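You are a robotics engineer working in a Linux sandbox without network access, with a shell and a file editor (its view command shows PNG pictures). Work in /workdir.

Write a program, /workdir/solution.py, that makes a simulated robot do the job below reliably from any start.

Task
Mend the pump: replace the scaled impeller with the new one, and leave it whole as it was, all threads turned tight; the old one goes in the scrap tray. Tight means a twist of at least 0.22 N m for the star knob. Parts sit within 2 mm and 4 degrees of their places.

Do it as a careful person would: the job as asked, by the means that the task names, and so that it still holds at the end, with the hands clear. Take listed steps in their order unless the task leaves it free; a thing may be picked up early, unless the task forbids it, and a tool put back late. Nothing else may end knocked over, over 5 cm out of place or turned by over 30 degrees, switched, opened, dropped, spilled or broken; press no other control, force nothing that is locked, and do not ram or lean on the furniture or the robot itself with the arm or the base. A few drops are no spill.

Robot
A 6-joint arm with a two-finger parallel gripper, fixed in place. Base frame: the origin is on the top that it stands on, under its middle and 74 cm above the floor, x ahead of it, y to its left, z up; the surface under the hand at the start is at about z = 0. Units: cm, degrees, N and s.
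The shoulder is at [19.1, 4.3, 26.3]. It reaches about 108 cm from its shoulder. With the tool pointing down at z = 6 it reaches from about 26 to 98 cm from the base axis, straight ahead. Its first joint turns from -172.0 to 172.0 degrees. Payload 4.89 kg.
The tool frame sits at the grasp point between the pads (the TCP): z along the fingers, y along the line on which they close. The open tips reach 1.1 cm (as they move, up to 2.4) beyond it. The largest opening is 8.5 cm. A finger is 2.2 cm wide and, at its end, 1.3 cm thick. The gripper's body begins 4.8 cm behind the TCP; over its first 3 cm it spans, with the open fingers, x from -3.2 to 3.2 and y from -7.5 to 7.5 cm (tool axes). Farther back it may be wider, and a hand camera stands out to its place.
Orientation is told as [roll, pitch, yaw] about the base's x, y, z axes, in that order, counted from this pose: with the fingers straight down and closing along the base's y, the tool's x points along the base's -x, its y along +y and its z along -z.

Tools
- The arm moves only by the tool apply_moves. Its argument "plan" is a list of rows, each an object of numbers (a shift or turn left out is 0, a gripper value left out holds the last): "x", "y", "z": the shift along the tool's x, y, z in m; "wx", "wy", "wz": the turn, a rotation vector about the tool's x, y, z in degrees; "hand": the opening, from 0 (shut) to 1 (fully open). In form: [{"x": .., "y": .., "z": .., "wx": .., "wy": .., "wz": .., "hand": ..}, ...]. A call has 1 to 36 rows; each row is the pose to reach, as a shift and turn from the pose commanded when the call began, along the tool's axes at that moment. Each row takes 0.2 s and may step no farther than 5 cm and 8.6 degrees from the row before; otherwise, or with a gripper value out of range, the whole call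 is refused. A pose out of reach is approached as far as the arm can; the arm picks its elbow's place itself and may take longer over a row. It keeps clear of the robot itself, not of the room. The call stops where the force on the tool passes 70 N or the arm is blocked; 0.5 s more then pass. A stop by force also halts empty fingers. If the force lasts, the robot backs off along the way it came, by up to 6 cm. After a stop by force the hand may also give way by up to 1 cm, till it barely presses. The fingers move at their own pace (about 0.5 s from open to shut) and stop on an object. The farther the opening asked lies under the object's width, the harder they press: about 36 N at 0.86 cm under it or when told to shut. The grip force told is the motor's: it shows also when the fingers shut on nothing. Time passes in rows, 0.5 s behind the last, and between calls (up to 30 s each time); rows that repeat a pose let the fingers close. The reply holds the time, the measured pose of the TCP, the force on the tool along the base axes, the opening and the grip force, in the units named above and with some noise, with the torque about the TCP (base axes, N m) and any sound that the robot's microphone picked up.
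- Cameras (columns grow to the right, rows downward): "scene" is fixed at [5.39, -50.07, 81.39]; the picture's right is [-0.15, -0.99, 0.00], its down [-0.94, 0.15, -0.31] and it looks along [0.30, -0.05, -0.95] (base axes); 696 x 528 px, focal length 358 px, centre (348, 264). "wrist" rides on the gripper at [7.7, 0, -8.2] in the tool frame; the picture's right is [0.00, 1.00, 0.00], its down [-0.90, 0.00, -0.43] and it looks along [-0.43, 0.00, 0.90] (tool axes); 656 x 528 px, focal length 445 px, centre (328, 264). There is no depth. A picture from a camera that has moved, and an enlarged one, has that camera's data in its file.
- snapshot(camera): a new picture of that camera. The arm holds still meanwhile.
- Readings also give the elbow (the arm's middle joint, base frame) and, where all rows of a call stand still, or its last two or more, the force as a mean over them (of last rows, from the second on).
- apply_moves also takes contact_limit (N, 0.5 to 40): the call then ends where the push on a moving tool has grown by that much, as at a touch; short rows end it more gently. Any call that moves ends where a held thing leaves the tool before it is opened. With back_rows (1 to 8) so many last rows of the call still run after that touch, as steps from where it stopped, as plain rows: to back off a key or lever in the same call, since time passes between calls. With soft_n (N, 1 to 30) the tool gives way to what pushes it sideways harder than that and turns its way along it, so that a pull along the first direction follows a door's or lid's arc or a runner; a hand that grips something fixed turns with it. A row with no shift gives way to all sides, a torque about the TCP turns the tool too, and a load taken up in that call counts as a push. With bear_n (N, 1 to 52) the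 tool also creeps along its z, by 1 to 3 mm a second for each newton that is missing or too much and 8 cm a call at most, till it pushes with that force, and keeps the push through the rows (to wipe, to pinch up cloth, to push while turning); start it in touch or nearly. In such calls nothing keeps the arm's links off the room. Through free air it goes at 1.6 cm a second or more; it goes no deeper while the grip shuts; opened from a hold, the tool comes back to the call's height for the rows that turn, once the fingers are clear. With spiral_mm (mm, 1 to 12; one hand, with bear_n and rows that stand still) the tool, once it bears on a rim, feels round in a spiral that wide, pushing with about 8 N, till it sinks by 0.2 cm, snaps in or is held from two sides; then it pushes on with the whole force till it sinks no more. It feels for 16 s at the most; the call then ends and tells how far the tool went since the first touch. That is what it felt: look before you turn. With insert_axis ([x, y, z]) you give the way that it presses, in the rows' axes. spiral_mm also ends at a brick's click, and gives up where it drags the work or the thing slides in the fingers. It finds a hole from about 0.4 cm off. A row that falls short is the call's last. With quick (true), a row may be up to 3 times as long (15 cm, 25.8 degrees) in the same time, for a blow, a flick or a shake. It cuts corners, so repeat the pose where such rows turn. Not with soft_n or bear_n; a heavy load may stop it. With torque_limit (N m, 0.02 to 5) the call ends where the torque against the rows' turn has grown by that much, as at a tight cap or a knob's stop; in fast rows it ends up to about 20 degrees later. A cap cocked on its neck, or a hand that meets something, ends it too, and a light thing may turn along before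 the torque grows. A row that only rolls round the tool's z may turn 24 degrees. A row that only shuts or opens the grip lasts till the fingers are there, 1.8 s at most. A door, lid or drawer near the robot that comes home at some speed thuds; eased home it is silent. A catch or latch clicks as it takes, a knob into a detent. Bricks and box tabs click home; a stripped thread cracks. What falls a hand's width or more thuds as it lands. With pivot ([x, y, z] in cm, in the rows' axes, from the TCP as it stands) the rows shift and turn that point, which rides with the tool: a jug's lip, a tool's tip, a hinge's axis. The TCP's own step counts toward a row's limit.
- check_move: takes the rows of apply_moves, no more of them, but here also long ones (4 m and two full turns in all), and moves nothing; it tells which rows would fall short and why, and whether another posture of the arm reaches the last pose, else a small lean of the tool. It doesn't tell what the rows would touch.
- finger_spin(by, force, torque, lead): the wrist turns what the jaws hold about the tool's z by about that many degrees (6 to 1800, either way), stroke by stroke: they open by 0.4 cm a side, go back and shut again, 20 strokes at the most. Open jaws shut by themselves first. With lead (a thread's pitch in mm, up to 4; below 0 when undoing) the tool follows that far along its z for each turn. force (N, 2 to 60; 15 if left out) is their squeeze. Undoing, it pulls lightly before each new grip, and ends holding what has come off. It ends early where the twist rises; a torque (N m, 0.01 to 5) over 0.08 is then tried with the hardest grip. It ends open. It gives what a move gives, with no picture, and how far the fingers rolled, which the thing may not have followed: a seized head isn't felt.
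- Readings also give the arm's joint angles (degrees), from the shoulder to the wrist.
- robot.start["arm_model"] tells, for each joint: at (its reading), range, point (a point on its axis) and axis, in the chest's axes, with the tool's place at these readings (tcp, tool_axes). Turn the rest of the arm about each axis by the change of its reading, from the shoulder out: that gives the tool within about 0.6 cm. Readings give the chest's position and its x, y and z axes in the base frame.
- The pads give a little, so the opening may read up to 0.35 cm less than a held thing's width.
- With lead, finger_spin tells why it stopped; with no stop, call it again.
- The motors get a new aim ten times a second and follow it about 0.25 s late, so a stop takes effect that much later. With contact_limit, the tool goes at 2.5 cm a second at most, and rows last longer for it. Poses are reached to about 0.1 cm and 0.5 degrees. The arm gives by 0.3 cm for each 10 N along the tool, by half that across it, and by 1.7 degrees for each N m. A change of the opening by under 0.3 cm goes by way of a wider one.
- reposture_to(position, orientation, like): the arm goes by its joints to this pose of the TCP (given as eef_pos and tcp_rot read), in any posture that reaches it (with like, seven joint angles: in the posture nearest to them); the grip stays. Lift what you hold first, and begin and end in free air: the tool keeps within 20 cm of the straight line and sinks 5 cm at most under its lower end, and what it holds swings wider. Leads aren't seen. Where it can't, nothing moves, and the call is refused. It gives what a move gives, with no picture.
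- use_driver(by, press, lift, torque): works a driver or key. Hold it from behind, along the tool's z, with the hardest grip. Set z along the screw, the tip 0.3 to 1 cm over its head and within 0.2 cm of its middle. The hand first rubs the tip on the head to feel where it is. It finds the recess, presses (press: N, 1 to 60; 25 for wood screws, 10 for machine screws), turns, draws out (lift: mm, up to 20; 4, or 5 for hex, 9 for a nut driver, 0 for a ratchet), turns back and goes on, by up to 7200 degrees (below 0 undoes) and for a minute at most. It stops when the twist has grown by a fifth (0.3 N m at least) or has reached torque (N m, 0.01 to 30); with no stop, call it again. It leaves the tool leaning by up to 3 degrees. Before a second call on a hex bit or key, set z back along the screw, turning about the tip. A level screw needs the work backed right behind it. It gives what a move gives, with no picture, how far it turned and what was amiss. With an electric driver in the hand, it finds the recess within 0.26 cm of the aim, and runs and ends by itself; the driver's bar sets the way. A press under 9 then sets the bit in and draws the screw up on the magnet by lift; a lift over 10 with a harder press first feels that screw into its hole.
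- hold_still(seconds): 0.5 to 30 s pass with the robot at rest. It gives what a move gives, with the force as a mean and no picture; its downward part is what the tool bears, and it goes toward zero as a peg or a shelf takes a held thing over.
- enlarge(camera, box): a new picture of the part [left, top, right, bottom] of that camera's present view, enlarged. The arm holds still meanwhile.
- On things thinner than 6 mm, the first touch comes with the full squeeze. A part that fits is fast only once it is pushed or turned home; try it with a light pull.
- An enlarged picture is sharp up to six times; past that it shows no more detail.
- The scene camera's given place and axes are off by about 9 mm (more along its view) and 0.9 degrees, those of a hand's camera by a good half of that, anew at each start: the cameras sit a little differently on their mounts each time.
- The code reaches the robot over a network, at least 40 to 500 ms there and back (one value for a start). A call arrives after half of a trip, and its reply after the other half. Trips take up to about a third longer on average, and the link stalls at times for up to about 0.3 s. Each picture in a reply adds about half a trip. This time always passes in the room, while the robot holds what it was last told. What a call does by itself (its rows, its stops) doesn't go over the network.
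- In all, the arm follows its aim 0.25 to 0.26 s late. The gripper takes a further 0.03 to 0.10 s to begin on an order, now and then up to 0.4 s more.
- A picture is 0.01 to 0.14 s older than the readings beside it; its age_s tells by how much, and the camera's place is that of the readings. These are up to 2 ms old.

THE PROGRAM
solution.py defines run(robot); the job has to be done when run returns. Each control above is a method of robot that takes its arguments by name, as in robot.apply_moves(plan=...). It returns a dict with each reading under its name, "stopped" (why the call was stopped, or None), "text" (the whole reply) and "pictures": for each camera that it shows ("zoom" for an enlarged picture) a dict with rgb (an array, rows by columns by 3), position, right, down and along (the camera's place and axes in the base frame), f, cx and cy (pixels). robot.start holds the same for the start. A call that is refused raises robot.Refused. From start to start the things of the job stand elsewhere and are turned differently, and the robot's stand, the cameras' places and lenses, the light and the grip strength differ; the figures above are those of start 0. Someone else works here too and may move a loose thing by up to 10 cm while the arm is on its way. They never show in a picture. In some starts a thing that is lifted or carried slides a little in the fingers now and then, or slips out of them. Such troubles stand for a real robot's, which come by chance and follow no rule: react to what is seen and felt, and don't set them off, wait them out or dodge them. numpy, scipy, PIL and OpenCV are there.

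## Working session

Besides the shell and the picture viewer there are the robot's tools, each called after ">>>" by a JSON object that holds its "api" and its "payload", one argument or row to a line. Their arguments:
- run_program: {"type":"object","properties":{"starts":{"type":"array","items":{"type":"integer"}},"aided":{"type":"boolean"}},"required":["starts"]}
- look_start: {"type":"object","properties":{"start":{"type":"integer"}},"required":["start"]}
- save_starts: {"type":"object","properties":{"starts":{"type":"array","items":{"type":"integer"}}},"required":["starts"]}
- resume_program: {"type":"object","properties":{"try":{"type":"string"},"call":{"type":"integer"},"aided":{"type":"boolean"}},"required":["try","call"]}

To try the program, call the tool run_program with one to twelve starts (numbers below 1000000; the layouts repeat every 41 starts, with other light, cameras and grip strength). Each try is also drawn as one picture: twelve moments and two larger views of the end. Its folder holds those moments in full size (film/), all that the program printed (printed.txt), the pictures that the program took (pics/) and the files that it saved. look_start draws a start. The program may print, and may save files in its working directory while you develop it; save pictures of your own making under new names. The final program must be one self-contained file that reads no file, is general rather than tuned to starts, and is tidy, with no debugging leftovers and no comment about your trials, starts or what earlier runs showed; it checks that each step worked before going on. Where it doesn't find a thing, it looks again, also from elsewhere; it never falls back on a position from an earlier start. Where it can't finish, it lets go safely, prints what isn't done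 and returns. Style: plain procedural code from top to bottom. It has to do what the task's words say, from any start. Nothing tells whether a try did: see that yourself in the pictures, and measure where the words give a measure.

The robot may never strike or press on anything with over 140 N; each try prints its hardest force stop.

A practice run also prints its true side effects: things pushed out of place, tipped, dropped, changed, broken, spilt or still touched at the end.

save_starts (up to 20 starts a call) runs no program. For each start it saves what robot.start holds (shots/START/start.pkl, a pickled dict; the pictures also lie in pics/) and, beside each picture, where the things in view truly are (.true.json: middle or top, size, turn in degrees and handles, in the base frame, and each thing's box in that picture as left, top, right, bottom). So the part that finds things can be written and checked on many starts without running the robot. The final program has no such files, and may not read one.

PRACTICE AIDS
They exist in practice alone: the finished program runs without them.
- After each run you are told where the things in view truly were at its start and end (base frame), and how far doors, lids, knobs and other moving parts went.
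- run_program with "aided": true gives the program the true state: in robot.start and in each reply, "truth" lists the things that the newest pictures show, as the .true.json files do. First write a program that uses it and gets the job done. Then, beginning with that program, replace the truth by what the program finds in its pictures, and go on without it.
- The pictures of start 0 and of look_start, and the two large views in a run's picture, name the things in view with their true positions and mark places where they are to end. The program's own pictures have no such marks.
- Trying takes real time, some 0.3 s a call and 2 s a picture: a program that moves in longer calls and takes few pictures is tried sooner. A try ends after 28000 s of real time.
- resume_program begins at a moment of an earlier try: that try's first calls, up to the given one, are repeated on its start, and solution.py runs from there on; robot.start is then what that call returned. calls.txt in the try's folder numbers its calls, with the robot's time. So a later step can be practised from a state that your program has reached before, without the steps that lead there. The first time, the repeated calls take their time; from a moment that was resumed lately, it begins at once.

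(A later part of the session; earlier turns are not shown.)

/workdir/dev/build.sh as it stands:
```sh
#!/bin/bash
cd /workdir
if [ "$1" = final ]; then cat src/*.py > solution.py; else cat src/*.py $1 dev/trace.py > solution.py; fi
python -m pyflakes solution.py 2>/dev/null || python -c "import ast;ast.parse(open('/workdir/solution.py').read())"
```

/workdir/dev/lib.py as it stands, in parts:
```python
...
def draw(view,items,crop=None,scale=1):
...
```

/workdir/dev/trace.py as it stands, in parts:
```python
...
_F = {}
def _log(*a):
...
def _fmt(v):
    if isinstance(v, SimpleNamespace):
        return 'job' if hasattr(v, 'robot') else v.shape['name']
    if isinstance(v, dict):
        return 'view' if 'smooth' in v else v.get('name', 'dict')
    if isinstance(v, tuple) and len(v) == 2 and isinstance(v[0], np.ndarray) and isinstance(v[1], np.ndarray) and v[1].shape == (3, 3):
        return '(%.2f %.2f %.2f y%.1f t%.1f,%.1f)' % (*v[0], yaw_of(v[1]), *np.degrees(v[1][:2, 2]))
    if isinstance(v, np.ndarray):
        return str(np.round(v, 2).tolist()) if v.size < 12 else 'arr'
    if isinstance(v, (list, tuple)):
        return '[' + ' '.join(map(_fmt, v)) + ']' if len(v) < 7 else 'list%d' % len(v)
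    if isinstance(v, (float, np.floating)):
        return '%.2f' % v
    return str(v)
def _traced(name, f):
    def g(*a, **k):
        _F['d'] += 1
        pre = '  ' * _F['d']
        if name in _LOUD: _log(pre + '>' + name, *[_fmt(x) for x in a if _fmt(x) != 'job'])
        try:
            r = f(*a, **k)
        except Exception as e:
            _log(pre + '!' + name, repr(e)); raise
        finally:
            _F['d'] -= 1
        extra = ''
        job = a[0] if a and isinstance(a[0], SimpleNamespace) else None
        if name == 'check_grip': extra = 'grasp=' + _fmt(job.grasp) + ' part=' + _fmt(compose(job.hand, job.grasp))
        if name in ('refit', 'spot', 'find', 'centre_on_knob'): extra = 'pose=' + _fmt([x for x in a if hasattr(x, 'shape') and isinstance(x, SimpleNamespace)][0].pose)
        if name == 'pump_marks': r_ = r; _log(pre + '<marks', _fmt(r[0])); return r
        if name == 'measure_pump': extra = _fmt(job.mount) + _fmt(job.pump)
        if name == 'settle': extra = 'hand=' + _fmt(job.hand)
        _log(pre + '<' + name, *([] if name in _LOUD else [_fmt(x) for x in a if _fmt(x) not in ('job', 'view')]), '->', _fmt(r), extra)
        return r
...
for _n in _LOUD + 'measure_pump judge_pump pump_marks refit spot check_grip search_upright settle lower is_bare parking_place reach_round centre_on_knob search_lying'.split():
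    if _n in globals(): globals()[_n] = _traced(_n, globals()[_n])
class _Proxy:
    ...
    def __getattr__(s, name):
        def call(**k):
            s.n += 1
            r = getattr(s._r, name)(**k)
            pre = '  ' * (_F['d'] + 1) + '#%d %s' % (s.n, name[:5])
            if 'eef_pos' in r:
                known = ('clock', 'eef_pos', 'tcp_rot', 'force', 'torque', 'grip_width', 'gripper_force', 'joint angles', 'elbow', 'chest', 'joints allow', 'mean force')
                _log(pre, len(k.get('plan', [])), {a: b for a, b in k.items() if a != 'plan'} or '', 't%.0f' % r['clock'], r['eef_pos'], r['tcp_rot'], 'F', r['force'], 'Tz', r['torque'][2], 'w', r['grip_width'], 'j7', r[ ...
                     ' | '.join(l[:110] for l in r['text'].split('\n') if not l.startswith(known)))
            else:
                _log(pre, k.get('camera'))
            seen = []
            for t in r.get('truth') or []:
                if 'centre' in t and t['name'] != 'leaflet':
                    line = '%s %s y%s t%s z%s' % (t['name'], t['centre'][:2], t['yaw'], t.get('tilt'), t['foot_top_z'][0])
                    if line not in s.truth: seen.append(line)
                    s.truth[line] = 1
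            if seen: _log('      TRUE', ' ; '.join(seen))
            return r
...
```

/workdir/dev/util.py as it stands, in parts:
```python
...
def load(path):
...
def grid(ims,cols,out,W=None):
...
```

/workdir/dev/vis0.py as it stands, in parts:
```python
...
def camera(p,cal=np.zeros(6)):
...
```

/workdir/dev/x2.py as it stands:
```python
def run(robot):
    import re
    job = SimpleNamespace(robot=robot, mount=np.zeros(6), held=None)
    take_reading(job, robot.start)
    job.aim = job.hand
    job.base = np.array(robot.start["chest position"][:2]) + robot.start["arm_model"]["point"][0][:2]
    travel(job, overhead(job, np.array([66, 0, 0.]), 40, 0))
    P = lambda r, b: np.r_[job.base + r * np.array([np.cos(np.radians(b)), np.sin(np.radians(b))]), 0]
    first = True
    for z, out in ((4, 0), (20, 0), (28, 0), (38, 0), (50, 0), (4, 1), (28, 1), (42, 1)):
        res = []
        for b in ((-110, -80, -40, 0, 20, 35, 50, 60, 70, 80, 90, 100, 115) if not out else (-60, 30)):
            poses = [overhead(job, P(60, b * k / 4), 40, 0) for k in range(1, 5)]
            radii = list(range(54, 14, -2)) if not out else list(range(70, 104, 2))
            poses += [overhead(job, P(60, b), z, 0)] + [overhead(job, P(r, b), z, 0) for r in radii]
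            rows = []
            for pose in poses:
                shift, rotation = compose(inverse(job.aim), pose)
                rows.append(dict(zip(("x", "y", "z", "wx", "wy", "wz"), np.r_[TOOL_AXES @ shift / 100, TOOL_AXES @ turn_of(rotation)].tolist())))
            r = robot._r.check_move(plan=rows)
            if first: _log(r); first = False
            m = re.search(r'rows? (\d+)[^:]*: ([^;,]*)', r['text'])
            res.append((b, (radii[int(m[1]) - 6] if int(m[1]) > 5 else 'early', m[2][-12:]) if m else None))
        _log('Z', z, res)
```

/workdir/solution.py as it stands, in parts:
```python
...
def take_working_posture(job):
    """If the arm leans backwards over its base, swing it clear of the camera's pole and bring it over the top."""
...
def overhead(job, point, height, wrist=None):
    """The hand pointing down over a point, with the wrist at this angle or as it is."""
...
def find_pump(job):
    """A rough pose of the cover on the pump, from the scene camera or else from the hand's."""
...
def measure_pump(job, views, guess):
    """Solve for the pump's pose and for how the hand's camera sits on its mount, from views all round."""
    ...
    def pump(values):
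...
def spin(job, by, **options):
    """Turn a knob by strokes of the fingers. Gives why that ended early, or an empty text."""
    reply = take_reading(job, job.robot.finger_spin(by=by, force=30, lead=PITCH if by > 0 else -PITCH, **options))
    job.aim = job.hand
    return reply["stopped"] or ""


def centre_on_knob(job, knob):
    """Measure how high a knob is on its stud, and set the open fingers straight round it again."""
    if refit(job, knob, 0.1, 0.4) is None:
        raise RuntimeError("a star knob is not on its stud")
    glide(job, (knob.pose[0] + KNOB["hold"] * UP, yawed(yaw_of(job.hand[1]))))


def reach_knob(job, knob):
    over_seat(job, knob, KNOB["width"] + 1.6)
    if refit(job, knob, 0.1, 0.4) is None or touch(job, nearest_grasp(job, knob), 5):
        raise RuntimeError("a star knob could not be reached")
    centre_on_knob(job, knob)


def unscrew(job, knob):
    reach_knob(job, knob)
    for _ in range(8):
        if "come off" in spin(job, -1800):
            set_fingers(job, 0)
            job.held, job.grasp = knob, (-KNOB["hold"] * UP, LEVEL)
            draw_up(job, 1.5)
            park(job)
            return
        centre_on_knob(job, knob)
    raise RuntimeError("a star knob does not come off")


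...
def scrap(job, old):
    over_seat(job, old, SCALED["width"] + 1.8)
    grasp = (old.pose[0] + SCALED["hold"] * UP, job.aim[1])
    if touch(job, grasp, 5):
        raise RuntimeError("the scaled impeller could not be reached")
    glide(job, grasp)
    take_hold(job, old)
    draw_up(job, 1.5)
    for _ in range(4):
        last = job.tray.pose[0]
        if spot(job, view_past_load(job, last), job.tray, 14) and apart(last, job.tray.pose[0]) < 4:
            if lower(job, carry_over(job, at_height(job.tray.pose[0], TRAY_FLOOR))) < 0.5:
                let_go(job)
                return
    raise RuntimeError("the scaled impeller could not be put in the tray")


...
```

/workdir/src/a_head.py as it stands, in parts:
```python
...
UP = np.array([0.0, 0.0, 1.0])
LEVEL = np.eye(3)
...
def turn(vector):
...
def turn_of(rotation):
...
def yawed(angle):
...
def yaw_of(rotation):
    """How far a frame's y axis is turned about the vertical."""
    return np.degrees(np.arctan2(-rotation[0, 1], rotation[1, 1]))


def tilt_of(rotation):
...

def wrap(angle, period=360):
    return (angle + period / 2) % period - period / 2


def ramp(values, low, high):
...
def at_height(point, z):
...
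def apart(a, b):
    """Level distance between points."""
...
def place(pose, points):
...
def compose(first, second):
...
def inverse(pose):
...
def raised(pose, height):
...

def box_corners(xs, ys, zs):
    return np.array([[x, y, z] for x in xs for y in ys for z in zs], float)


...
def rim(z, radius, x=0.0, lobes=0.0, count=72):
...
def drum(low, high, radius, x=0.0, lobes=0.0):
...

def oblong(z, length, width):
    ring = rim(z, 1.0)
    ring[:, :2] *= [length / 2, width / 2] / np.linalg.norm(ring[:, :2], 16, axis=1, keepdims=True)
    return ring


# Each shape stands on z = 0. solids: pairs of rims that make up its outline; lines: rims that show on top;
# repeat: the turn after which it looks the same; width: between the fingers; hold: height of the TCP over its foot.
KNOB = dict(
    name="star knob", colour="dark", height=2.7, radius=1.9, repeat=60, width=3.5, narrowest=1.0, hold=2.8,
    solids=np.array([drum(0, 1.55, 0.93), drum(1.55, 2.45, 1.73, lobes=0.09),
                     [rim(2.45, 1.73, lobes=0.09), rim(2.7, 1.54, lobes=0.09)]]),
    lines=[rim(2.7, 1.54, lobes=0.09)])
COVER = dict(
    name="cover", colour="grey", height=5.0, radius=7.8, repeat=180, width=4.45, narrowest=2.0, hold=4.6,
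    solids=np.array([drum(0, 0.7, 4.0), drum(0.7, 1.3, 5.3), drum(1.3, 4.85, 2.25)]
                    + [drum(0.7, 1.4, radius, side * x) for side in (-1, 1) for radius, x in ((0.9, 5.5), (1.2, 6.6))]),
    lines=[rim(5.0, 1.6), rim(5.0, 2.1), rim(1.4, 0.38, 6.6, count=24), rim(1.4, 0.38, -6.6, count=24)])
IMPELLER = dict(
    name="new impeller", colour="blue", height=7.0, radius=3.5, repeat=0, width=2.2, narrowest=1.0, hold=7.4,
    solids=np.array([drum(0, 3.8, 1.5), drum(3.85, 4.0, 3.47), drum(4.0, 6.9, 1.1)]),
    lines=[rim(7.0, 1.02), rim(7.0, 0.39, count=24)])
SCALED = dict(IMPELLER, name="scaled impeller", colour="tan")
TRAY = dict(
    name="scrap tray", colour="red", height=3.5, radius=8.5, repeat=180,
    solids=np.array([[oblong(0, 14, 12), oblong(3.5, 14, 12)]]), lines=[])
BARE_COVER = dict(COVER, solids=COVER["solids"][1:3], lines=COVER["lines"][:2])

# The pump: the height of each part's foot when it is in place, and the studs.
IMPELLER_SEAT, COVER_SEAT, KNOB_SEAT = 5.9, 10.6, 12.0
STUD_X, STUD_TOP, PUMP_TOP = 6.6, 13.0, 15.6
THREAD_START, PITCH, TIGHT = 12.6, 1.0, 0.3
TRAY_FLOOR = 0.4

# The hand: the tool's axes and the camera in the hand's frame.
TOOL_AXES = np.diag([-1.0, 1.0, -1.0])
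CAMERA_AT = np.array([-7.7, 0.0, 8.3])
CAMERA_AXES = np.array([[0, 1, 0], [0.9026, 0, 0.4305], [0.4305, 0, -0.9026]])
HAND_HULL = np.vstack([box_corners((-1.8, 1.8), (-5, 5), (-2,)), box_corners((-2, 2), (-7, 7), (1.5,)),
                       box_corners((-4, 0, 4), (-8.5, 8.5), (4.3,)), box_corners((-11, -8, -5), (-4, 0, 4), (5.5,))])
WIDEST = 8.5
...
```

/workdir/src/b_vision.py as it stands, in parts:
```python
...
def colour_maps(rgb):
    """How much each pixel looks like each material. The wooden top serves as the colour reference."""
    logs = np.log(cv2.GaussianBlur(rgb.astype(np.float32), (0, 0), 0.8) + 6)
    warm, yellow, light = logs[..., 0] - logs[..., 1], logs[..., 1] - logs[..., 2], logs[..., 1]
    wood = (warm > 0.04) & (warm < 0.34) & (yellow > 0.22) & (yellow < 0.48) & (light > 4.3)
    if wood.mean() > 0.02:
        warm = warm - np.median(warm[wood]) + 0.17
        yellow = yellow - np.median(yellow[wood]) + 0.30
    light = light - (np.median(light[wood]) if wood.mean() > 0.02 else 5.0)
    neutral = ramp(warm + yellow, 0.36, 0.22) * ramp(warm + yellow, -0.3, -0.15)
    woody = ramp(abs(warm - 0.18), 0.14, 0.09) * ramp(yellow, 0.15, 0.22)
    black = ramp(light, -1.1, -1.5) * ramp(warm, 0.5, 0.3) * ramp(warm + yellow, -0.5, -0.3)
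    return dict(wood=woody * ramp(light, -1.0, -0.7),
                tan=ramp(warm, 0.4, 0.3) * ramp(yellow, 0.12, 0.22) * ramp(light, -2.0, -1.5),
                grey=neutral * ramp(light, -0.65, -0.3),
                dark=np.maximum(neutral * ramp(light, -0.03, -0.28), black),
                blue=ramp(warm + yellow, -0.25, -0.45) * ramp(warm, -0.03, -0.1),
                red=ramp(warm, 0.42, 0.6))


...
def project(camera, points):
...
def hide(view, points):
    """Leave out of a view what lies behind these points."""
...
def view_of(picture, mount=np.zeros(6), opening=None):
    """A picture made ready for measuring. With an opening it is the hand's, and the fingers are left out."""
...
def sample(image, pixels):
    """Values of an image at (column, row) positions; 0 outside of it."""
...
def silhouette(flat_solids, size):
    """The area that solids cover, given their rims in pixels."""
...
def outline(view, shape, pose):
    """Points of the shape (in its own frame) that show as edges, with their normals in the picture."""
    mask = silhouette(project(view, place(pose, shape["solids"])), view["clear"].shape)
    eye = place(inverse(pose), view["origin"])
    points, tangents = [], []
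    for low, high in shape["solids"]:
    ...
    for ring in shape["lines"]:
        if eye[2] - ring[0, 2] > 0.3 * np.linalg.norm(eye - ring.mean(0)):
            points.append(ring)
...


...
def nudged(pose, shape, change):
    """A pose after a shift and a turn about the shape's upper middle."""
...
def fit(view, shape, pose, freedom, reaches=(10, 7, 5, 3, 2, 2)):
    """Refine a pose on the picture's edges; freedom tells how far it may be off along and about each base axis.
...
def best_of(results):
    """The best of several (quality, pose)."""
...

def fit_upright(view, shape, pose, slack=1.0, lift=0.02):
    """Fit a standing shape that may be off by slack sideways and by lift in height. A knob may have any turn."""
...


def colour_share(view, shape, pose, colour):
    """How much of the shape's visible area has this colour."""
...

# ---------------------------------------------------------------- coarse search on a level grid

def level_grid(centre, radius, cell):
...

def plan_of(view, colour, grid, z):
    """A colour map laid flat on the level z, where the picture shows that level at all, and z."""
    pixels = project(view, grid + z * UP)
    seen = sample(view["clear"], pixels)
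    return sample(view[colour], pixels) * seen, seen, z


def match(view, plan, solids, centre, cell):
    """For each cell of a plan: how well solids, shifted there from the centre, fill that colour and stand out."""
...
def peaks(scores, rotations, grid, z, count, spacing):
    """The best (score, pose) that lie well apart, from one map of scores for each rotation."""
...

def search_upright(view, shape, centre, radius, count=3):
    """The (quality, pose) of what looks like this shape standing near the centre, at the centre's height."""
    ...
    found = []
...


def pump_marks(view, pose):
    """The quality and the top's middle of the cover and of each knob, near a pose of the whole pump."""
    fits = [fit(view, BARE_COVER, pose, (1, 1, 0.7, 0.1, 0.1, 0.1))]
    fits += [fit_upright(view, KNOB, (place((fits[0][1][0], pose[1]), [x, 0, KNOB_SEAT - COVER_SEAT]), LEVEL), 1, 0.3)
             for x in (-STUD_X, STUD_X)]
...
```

```bash
cd /workdir && grep -h "heard" runs/015_start12/log.txt | head -3; grep -h "measure_pump" runs/014_start0/log.txt; for r in 014_start0 014_start27; do grep -h "check_grip\|search_upright" runs/$r/log.txt | sed -E 's/.*<check_grip -> ([0-9.]+).*/g\1/; s/.*<search_upright ([a-z]+ ?[a-z]*) .*-> \[(\[([0-9.]+))?.*/\1:\3/' | tr '\n' ' '; echo; done
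cat > dev/t7.py <<'E'
exec(open('/workdir/dev/lib.py').read())
L=open('runs/014_start0/log.txt').read()
m=re.search(r'measure_pump.*-> None (\[[^\]]*\])\(([-\d.]+) ([-\d.]+) [-\d.]+ y([-\d.]+)',L); mount=np.array(eval(m[1])); pump=(np.array([float(m[2]),float(m[3]),0]),yawed(float(m[4])))
ims=[]
for n in ('043','055','057','134'):
    v=view_of(load(f'runs/014_start0/pics/{n}_wrist'),mount); S=3
    im=cv2.resize(v['picture']['rgb'],None,fx=S,fy=S,interpolation=cv2.INTER_CUBIC); im=(255*(im/255.)**0.6).astype(np.uint8)
    def ring(P,c):
        for q in (project(v,place(pump,P))+.5)*S-.5: cv2.circle(im,tuple(np.round(q).astype(int)),2,c,-1)
    ring(rim(0.5,4.5),(0,255,0)); ring(rim(11.3,5.3),(0,255,0)); ring(rim(8.0,5.3),(255,255,0)); ring(box_corners((-6.3,6.3),(-6.3,6.3),(0,0.5)),(255,0,255))
    for s in (-1,1): ring(np.c_[rim(0,1.2)[:,0],np.full(72,10*s),9.5+rim(0,1.2)[:,1]],(0,255,255))
    c=project(v,place(pump,[0,0,6]))*S; ims.append(cv2.getRectSubPix(im,(1100,1100),tuple(map(float,c))))
grid(ims,2,'dev/a.png',750)
E
python dev/t7.py
```

```text
    <measure_pump [view view view view view view] (30.30 -64.67 10.60 y90.0 t0.0,0.0) -> None [0.0, -0.29, 0.07, -0.32, -0.07, 0.67](30.45 -64.95 0.00 y90.0 t0.0,0.0)
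scrap tray:0.60 new impeller: new impeller:0.80 g0.74 g0.83 g0.79 g0.83 g0.70 g0.79 g0.87 scrap tray:0.42 scrap tray:0.75 g0.88 new impeller:0.82 g0.93 g0.90 g0.94 g0.95 cover:0.80 g0.76 g0.66 g0.66 g0.64 star knob:0.89 g0.89 g0.78 g0.79 g0.76 star knob:0.86 g0.84 g0.76 g0.79 g0.80 
scrap tray:0.42 scrap tray:0.45 scrap tray:0.28 scrap tray:0.55 new impeller: new impeller:0.84 g0.81 g0.87 g0.77 g0.88 g0.66 g0.72 g0.88 scrap tray:0.86 g0.91 new impeller:0.86 g0.95 g0.87 g0.93 g0.93 cover:0.76 g0.73 g0.61 g0.67 g0.64 
```

View /workdir/dev/a.png

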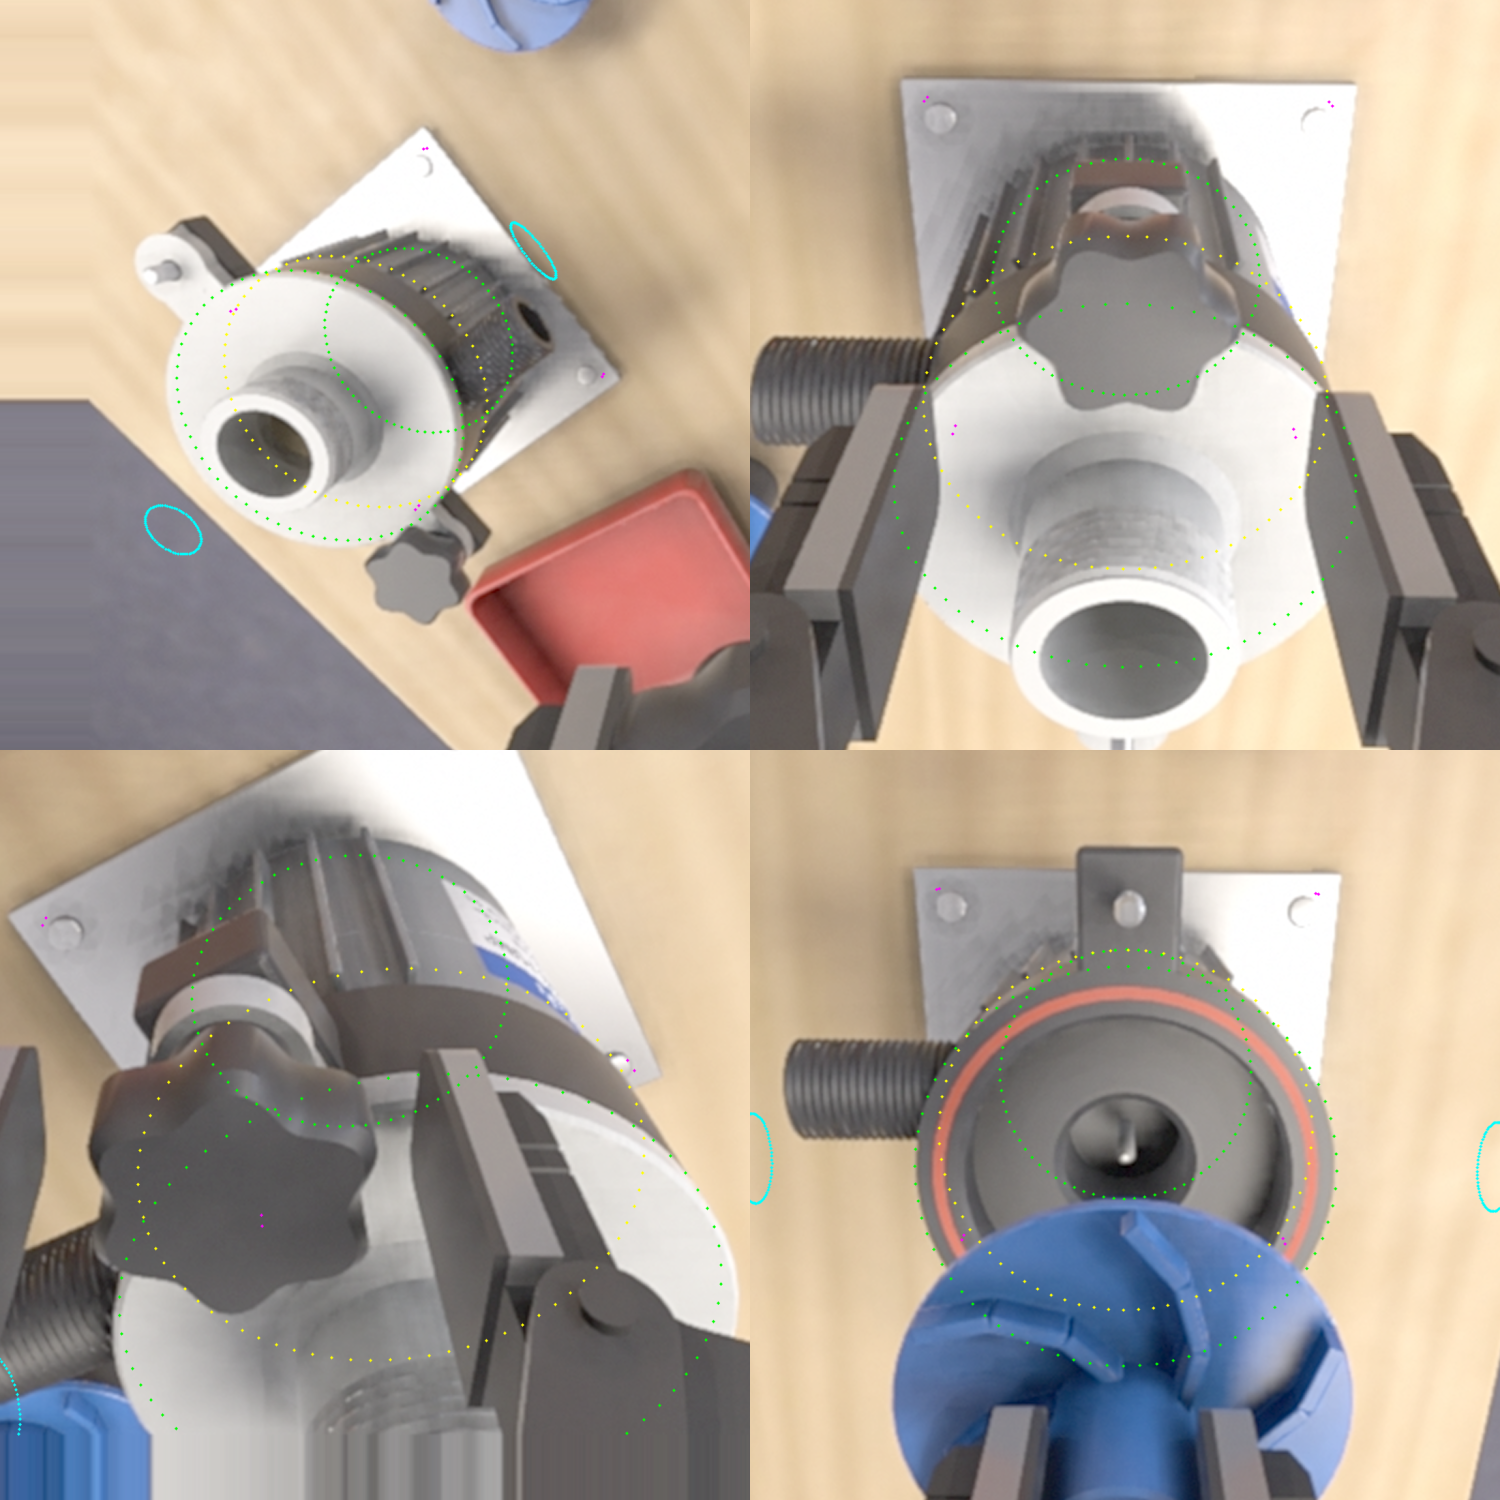

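```bash
cd /workdir && cat > dev/t8.py <<'E'
exec(open('/workdir/dev/lib.py').read())
L=open('runs/014_start0/log.txt').read()
m=re.search(r'measure_pump.*-> None (\[[^\]]*\])',L); mount=np.array(eval(m[1]))
ims=[]
for n in ('008','013','108'):
    v=view_of(load(f'runs/014_start0/pics/{n}_wrist'),mount)
    q,p=search_upright(v,TRAY,np.array([30.6,-47.4,0]),5)[0]; print(q,p[0]); ims.append(draw(v,[(TRAY,p)],560,3))
for r,n in (('014_start0','108'),('014_start0','146'),('014_start0','106')):
    p=load(f'runs/{r}/pics/{n}_wrist'); rgb=p['rgb']
    logs = np.log(cv2.GaussianBlur(rgb.astype(np.float32), (0, 0), 0.8) + 6)
    warm, yellow, light = logs[..., 0] - logs[..., 1], logs[..., 1] - logs[..., 2], logs[..., 1]
    wood = (warm > 0.04) & (warm < 0.34) & (yellow > 0.22) & (yellow < 0.48) & (light > 4.3)
    w,y,l=[a-np.median(a[wood]) for a in (warm,yellow,light)]
    for a,s in ((w,800),(y,500),(l,100)): ims.append(cv2.resize(np.dstack([np.clip(128+a*s,0,255).astype(np.uint8)]*3),(560,560)))
grid(ims,3,'dev/a.png',450)
E
python dev/t8.py
```

```text
0.6037735849056604 [ 30.62 -47.15  -0.  ]
0.26229508196721313 [ 28.54 -51.25   0.  ]
0.5277777777777778 [ 30.3  -47.61   0.  ]
```

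View /workdir/dev/a.png

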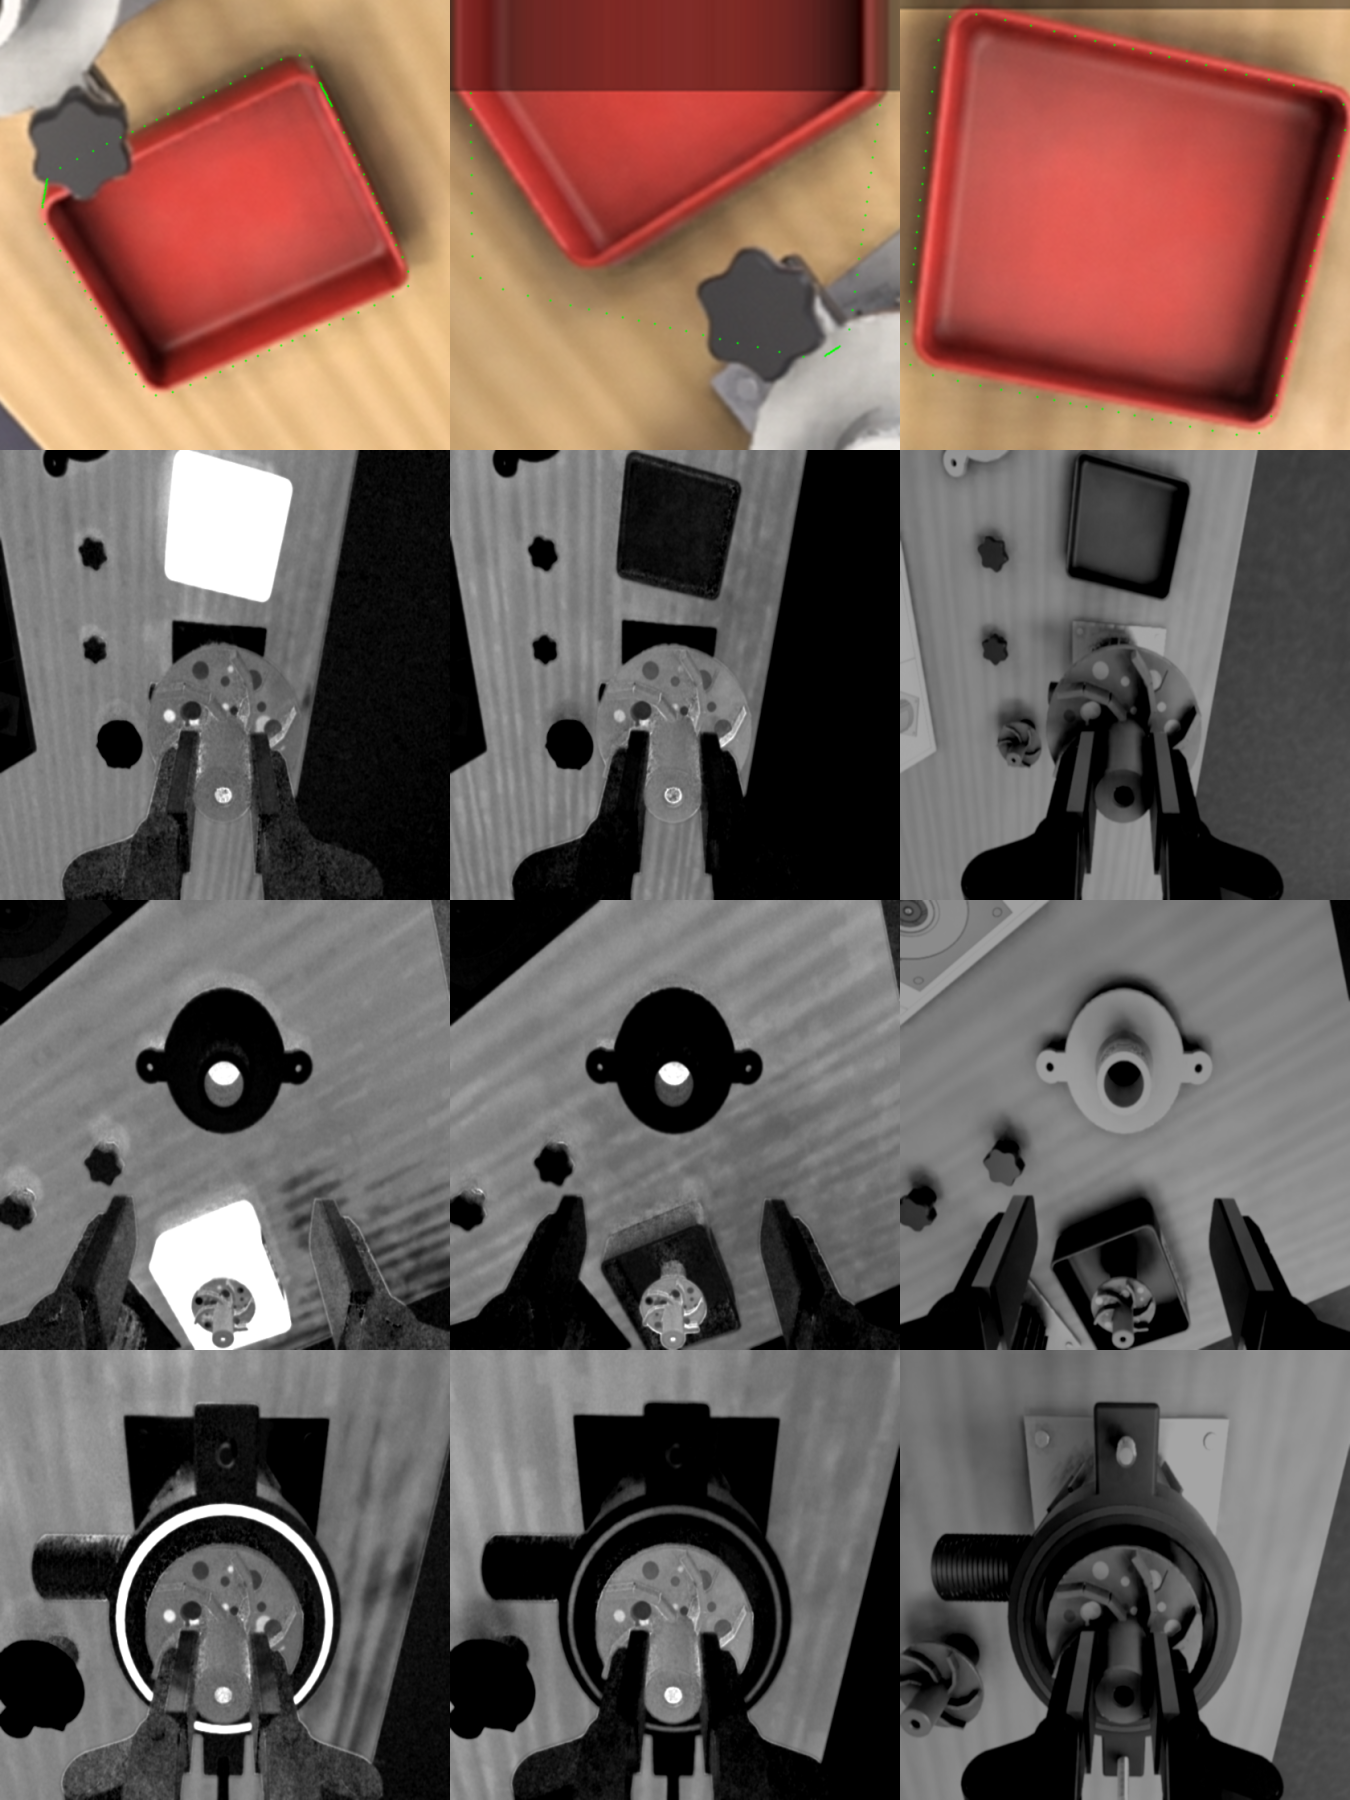

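```bash
cd /workdir && cat > dev/t9.py <<'E'
exec(open('/workdir/dev/lib.py').read())
def oblong(z, length, width, corner):
    ring = rim(z, 1.0)
    half = np.array([length, width]) / 2 - corner
    ring[:, :2] = np.clip(ring[:, :2] * np.linalg.norm(half) * 1.15, -half, half) + corner * np.sign(ring[:, :2]) * 0
    far = rim(z,1.0)[:, :2] * np.linalg.norm(half) * 1.15 - ring[:, :2]
    ring[:, :2] += corner * far / np.linalg.norm(far, axis=1, keepdims=True)
    return ring
data=[]
for s in (0,42,43,44,50,51,54,55,70,74):
    L=open(f'runs/015_start{s}/log.txt').read()
    mount=np.array(eval(re.search(r'measure_pump.*-> None (\[[^\]]*\])',L)[1]))
    t=re.search(r'scrap tray \[([-\d.]+), ([-\d.]+)\] y([-\d.]+)',L); pose=(np.array([float(t[1]),float(t[2]),0]),yawed(float(t[3])))
    for f in sorted(glob.glob(f'runs/015_start{s}/pics/*wrist.png'))[1:5]:
        v=view_of(load(f),mount,8.5)
        if sample(v['clear'],project(v,place(pose,TRAY['solids'][0,1]))).mean()>0.9 and colour_share(v,TRAY,pose,'red')>0.85: data.append((v,pose))
print(len(data))
for l,w,c,z,inset,z0 in [(14,12,1,3.5,0,0),(13.8,11.8,1,3.5,0,0),(13.8,11.8,1,3.4,0.2,0),(13.6,11.6,1,3.4,0,0),(14,12,1,3.3,0.2,0.3),(14,12,1,3.3,0.5,0.3),(14,12,1,3.3,0,0.5),(13.8,11.8,1,3.3,0,0.5),(13.8,11.8,1.3,3.3,0,0.5),(13.8,11.8,0.7,3.3,0,0.5),(13.8,11.8,1,3.3,0.4,0.3)]:
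    sh=dict(TRAY,solids=np.array([[oblong(z0,l-2*inset,w-2*inset,c),oblong(z,l,w,c)]]))
    q=[fit_upright(v,sh,p)[0] for v,p in data]; print(l,w,c,z,inset,z0,np.mean(q).round(2),np.min(q).round(2))
print(np.mean([fit_upright(v,TRAY,p)[0] for v,p in data]))
E
python dev/t9.py
```

```text
20
14 12 1 3.5 0 0 0.61 0.42
13.8 11.8 1 3.5 0 0 0.69 0.48
13.8 11.8 1 3.4 0.2 0 0.7 0.57
13.6 11.6 1 3.4 0 0 0.69 0.42
14 12 1 3.3 0.2 0.3 0.7 0.52
14 12 1 3.3 0.5 0.3 0.58 0.38
14 12 1 3.3 0 0.5 0.78 0.55
13.8 11.8 1 3.3 0 0.5 0.76 0.63
13.8 11.8 1.3 3.3 0 0.5 0.72 0.55
13.8 11.8 0.7 3.3 0 0.5 0.81 0.64
13.8 11.8 1 3.3 0.4 0.3 0.72 0.54
0.581553826594173
```

```bash
cd /workdir && cp -r src src_v1 && python - <<'E'
import re
p='src/a_head.py'; s=open(p).read()
s=s.replace('''    """How far a frame's y axis is turned about the vertical."""
    return np.degrees(np.arctan2(-rotation[0, 1], rotation[1, 1]))
''','''    """How far a frame is turned about the vertical, apart from its lean."""
    return np.degrees(np.arctan2(rotation[1, 0] - rotation[0, 1], rotation[0, 0] + rotation[1, 1]))
''')
s=s.replace('''def wrap(angle''','''def angle_between(first, second):
    return np.linalg.norm(turn_of(first.T @ second))


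def unit(vector):
    return vector / max(np.linalg.norm(vector), 1e-9)


def wrap(angle''')
s=s.replace('''def box_corners(''','''def backed(pose, distance):
    """A pose drawn back along its own z."""
    return place(pose, distance * UP), pose[1]


def box_corners(''')
i=s.index('def oblong'); 
s=s[:i]+'''def oblong(z, length, width):
    ring = rim(z, 1.0)
    ring[:, :2] *= [length / 2, width / 2] / np.linalg.norm(ring[:, :2], 40, axis=1, keepdims=True)
    return ring


# Each shape stands on z = 0.
#   solids: pairs of rims that make up its outline; lines: rims that show on its top or its foot;
#   bulk: upright cylinders (x, y, radius, low, high) that it fills; repeat: the turn after which it looks the same;
#   rests: the tilts at which it can lie; hold: the height of the TCP when it is taken straight from above;
#   grips: where else it can be taken (height, width, and the slants of the hand against its axis).
KNOB = dict(
    name="star knob", colours=["dark"], height=2.7, radius=1.9, repeat=60, width=3.5, hold=2.8,
    solids=np.array([drum(0, 1.55, 0.93), drum(1.55, 2.45, 1.73, lobes=0.09),
                     [rim(2.45, 1.73, lobes=0.09), rim(2.7, 1.54, lobes=0.09)]]),
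    lines=[rim(2.7, 1.54, lobes=0.09), rim(0, 0.9, count=36)],
    bulk=[(0, 0, 0.95, 0, 1.55), (0, 0, 1.8, 1.55, 2.7)], rests=(0, 62, 90, 180),
    grips=[(2.1, 3.6, (-30, -15, 15, 30, 45, 60, 75, 90, 105)), (-0.1, 1.85, (135, 145, 180))])
COVER = dict(
    name="cover", colours=["grey"], height=5.0, radius=7.8, repeat=180, width=4.45, hold=4.6,
    solids=np.array([drum(0, 0.7, 4.0), drum(0.7, 1.3, 5.3), drum(1.3, 4.85, 2.25)]
                    + [drum(0.7, 1.4, radius, side * x) for side in (-1, 1) for radius, x in ((0.9, 5.5), (1.2, 6.6))]),
    lines=[rim(5.0, 1.6), rim(5.0, 2.1), rim(1.4, 0.38, 6.6, count=24), rim(1.4, 0.38, -6.6, count=24)],
    bulk=[(0, 0, 5.3, 0, 1.3), (0, 0, 2.25, 1.3, 5), (-6.6, 0, 1.3, 0.7, 1.4), (6.6, 0, 1.3, 0.7, 1.4)], rests=(0,),
    grips=[(3.9, 4.45, (-30, -15, 15, 30))])
IMPELLER = dict(
    name="new impeller", colours=["blue", "dark"], height=7.0, radius=3.5, repeat=0, width=2.2, hold=7.4,
    solids=np.array([drum(0, 3.8, 1.5), drum(3.85, 4.0, 3.47), drum(4.0, 6.9, 1.1)]),
    lines=[rim(7.0, 1.02), rim(7.0, 0.39, count=24), rim(0, 1.45)],
    bulk=[(0, 0, 1.5, 0, 3.8), (0, 0, 3.5, 3.8, 4.7), (0, 0, 1.1, 4.7, 7)], rests=(0, 62, 130),
    grips=[(6.5, 2.2, (-30, -15, 15, 30, 45, 60, 75)), (1.5, 3.0, (85, 100, 115, 130, 145, 160, 180))])
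SCALED = dict(IMPELLER, name="scaled impeller", colours=["tan", "dark"])
TRAY = dict(
    name="scrap tray", colours=["red"], height=3.5, radius=8.5, repeat=180,
    solids=np.array([[oblong(0, 12.8, 10.8), oblong(0.5, 13.8, 11.8)], [oblong(0.5, 13.8, 11.8), oblong(3.3, 13.8, 11.8)]]),
    lines=[], bulk=[(x, y, 0.4, 0, 3.5) for x, y, _ in oblong(0, 13.4, 11.4)[::2]], rests=(0,))
BARE_COVER = dict(COVER, solids=COVER["solids"][1:3], lines=COVER["lines"][:2])
TRAY_FLOOR, TRAY_INSIDE = 0.4, (6.7, 5.7)

# The pump: the height of each part's foot when it is in place, its studs, and the bulk of its body.
IMPELLER_SEAT, COVER_SEAT, KNOB_SEAT = 5.9, 10.6, 12.0
STUD_X, STUD_TOP, PUMP_DECK, PUMP_TOP, PUMP_RADIUS = 6.6, 13.0, 11.3, 15.6, 9.5
THREAD_START, PITCH, TIGHT = 12.6, 1.0, 0.35
PUMP_BULK = ([(0, 0, 5.3, 0, 9.6)] + [(x, y, 0.6, 9.6, PUMP_DECK) for x, y, _ in rim(0, 4.7, count=24)]
             + [(x, 0, radius, 9.5, top) for x in (-STUD_X, STUD_X) for radius, top in ((1.6, PUMP_DECK), (0.3, STUD_TOP))]
             + [(0, y, 1.3, 9, PUMP_DECK) for y in (-7.8, -6, 6, 7.8)])

# The hand: the tool's axes and the camera in the hand's frame, and how far it may lean.
TOOL_AXES = np.diag([-1.0, 1.0, -1.0])
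CAMERA_AT = np.array([-7.7, 0.0, 8.3])
CAMERA_AXES = np.array([[0, 1, 0], [0.9026, 0, 0.4305], [0.4305, 0, -0.9026]])
WIDEST, MOST_LEAN = 8.5, 55

# The arm: from shoulder to wrist, from wrist to TCP, how far that lies beside the arm's plane, and how far it may turn.
ARM_LENGTH, HAND_LENGTH, WRIST_OFFSET, WRIST_RANGE = 81.7, 24.2, 13.3, 160

# The share of an outline that has to lie on edges for a thing to count as seen, and for there to be no doubt.
PUMP_MATCH, PART_MATCH, SURE_MATCH = 0.45, 0.5, 0.7


def tip_reach(opening):
    """How far the finger tips reach beyond the TCP at this opening."""
    return np.sqrt(5.7 ** 2 - (opening / 2 - 0.63) ** 2) - 3.3


def middle(shape, pose):
    return place(pose, shape["height"] / 2 * UP)


def lowest(shape, pose):
    return place(pose, shape["solids"])[..., 2].min()


def resting(shape, rotation, point):
    """The pose in which a shape, so turned, has its middle over a point and its lowest part at that point's height."""
    pose = (np.zeros(3), rotation)
    return point - at_height(middle(shape, pose), lowest(shape, pose)), rotation


def distance_to(bulk, pose, points):
    """How far each point lies outside a bulk; below 0 inside it."""
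    x, y, radius, low, high = np.array(bulk).T
    local = place(inverse(pose), points)[..., None]
    beside = np.hypot(local[..., 0, :] - x, local[..., 1, :] - y) - radius
    beyond = np.maximum(low - local[..., 2, :], local[..., 2, :] - high)
    return np.where(np.minimum(beside, beyond) > 0, np.hypot(beside, beyond), np.maximum(beside, beyond)).min(-1)
'''
open(p,'w').write(s)

p='src/b_vision.py'; s=open(p).read()
s=s.replace('''                tan=ramp(warm, 0.4, 0.3) * ramp(yellow, 0.12, 0.22) * ramp(light, -2.0, -1.5),
''','''                tan=ramp(warm, 0.4, 0.3) * ramp(yellow, 0.12, 0.22) * ramp(light, -0.1, -0.35),
''')
s=s.replace('''        if eye[2] - ring[0, 2] > 0.3 * np.linalg.norm(eye - ring.mean(0)):''','''        if (eye[2] - ring[0, 2]) * (1 if ring[0, 2] else -1) > 0.3 * np.linalg.norm(eye - ring.mean(0)):''')
i=s.index('def fit_upright'); j=s.index('# ---------------------------------------------------------------- coarse')
s=s[:i]+'''def fit_resting(view, shape, pose, slack=1.0, lift=0.2, tip=0.1):
    """Fit a shape that may be off by slack sideways, by lift in height and by tip in tilt. A knob may have any spin."""
    freedom = (slack, slack, lift, tip, tip, 20 if shape["repeat"] or tilt_of(pose[1]) > 10 else 0.1)
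    return best_of(fit(view, shape, (pose[0], pose[1] @ yawed(spin)), freedom)
                   for spin in ((0, 20, 40) if shape["repeat"] == 60 else (0,)))


def has_its_colour(view, shape, pose):
    """Whether enough of the shape's visible area has its colour."""
    area = silhouette(project(view, place(pose, shape["solids"])), view["clear"].shape) * view["clear"]
    return (area * view[shape["colours"][0]]).sum() > 0.4 * max(area.sum(), 1)


'''+s[j:]
s=s.replace('''def plan_of(view, colour, grid, z):
    """A colour map laid flat on the level z, where the picture shows that level at all, and z."""
    pixels = project(view, grid + z * UP)
    seen = sample(view["clear"], pixels)
    return sample(view[colour], pixels) * seen, seen, z
''','''def plan_of(view, colour, grid, z):
    """A colour map laid flat on the level z, where the picture shows that level at all, and z."""
    pixels = project(view, grid + z * UP)
    seen = sample(view["clear"], pixels)
    return sample(colour, pixels) * seen, seen, z
''')
s=re.sub(r'plan_of\(view, ("\w+")',r'plan_of(view, view[\1]',s)
i=s.index('def search_upright'); j=s.index('def pump_marks')
s=s[:i]+'''def search_lying(view, shape, colour, tilt, centre, radius, count=1):
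    """Likely poses of a shape that rests at this tilt near the centre, at the centre's height."""
    cell = max(0.2, shape["radius"] / 20, radius / 100)
    grid = level_grid(centre, radius + 2 * shape["radius"], cell)
    plan = plan_of(view, colour, grid, centre[2] + 0.55 * shape["height"])
    yaws = range(0, 360, 15) if 0 < tilt < 180 else range(0, 180, 6) if shape["repeat"] == 180 else [0]
    rotations = [yawed(yaw) @ turn([0, tilt, 0]) for yaw in yaws]
    scores = np.array([match(view, plan, place(resting(shape, rotation, centre), shape["solids"]), centre, cell)
                       for rotation in rotations]) * (apart(grid, centre) <= radius)
    return [resting(shape, rotation, point)
            for score, (point, rotation) in peaks(scores, rotations, grid, centre[2], count, shape["radius"]) if score > 0.25]


def search_shape(view, shape, centre, radius, tilts, lift):
    """The (quality, pose) of all that looks like this shape near the centre, resting within about lift of its height."""
    own, found = view[shape["colours"][0]], []
    whole = (own + np.maximum.reduce([view[colour] for colour in shape["colours"]])) / 2
    for patch in search_lying(view, shape, own, 0, centre, radius, 4):
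        for tilt in tilts:
            for guess in search_lying(view, shape, whole, tilt, patch[0], 3):
                quality, pose = fit_resting(view, shape, guess, 1, lift, 15 * lift if lift > 0.5 or 0 < tilt < 180 else 0.1)
                if abs(lowest(shape, pose) - centre[2]) < 3.5 * lift and has_its_colour(view, shape, pose):
                    found.append((quality, pose))
    return found


'''+s[j:]
s=s.replace("fits += [fit_upright(view, KNOB,","fits += [fit_resting(view, KNOB,")
open(p,'w').write(s)
E
cat > src/c_motion.py <<'E'


# ---------------------------------------------------------------- moving the arm

def take_reading(job, reply):
    job.reading = reply
    job.hand = (np.array(reply["eef_pos"], float),
                Rotation.from_euler("xyz", reply["tcp_rot"], degrees=True).as_matrix())
    return reply


def heading(job, point):
    """The first joint's angle when the wrist is over this point."""
    x, y = point[:2] - job.base
    return np.degrees(np.arctan2(y, x) - np.arcsin(min(1.0, WRIST_OFFSET / np.hypot(x, y))))


def wrist_angle(job, pose):
    return wrap(heading(job, place(pose, HAND_LENGTH * UP)) - yaw_of(pose[1]))


def within_reach(job, pose):
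    """The pose, moved towards or away from the base as far as the arm needs to get there."""
    x, y, z = place(pose, HAND_LENGTH * UP) - at_height(job.base, HAND_LENGTH)
    nearest = 24 + 17 * ramp(np.degrees(np.arctan2(y, x)), 45, 58) * ramp(z, 5, 28)
    farthest = np.hypot(WRIST_OFFSET, 9 * pose[1][2, 2] + np.sqrt(max(0, ARM_LENGTH ** 2 - (z - 2) ** 2)))
    radius = np.hypot(x, y)
    return pose[0] + np.array([x, y, 0]) * (np.clip(radius, nearest, farthest) / radius - 1), pose[1]


def hand_points(width, opening):
    """Points on the fingers, the gripper's body and the camera, in the hand's frame."""
    tip, inner = -tip_reach(width), opening / 2
    sides = np.array([[-1], [1]])
    return np.vstack([box_corners((-1.1, 0, 1.1), (sides * [inner, inner + 1.3]).ravel(), tip + np.arange(4)),
                      box_corners((-2.2, 2.2), (sides * [inner, inner + 3.8]).ravel(), (tip + 4.2,)),
                      box_corners((-4, 0, 4), (-inner - 4.2, -3, 0, 3, inner + 4.2), (4.4,)),
                      box_corners((-10.8, -8.5, -6, 7.2), (-3, 0, 3), (6.6,)),
                      rim(14, 5.5, count=8), rim(20, 7, count=8)])


def arm_points(job, pose):
    """Points under the joints of the wrist and under the forearm, for a pose of the hand."""
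    wrist = place(pose, HAND_LENGTH * UP)
    side = yawed(heading(job, wrist))[:, 1]
    knuckle = wrist - 10 * unit(np.cross(side, pose[1][:, 2]))
    arm_end = knuckle - WRIST_OFFSET * side
    span = at_height(job.base, job.reading["chest position"][2]) - arm_end
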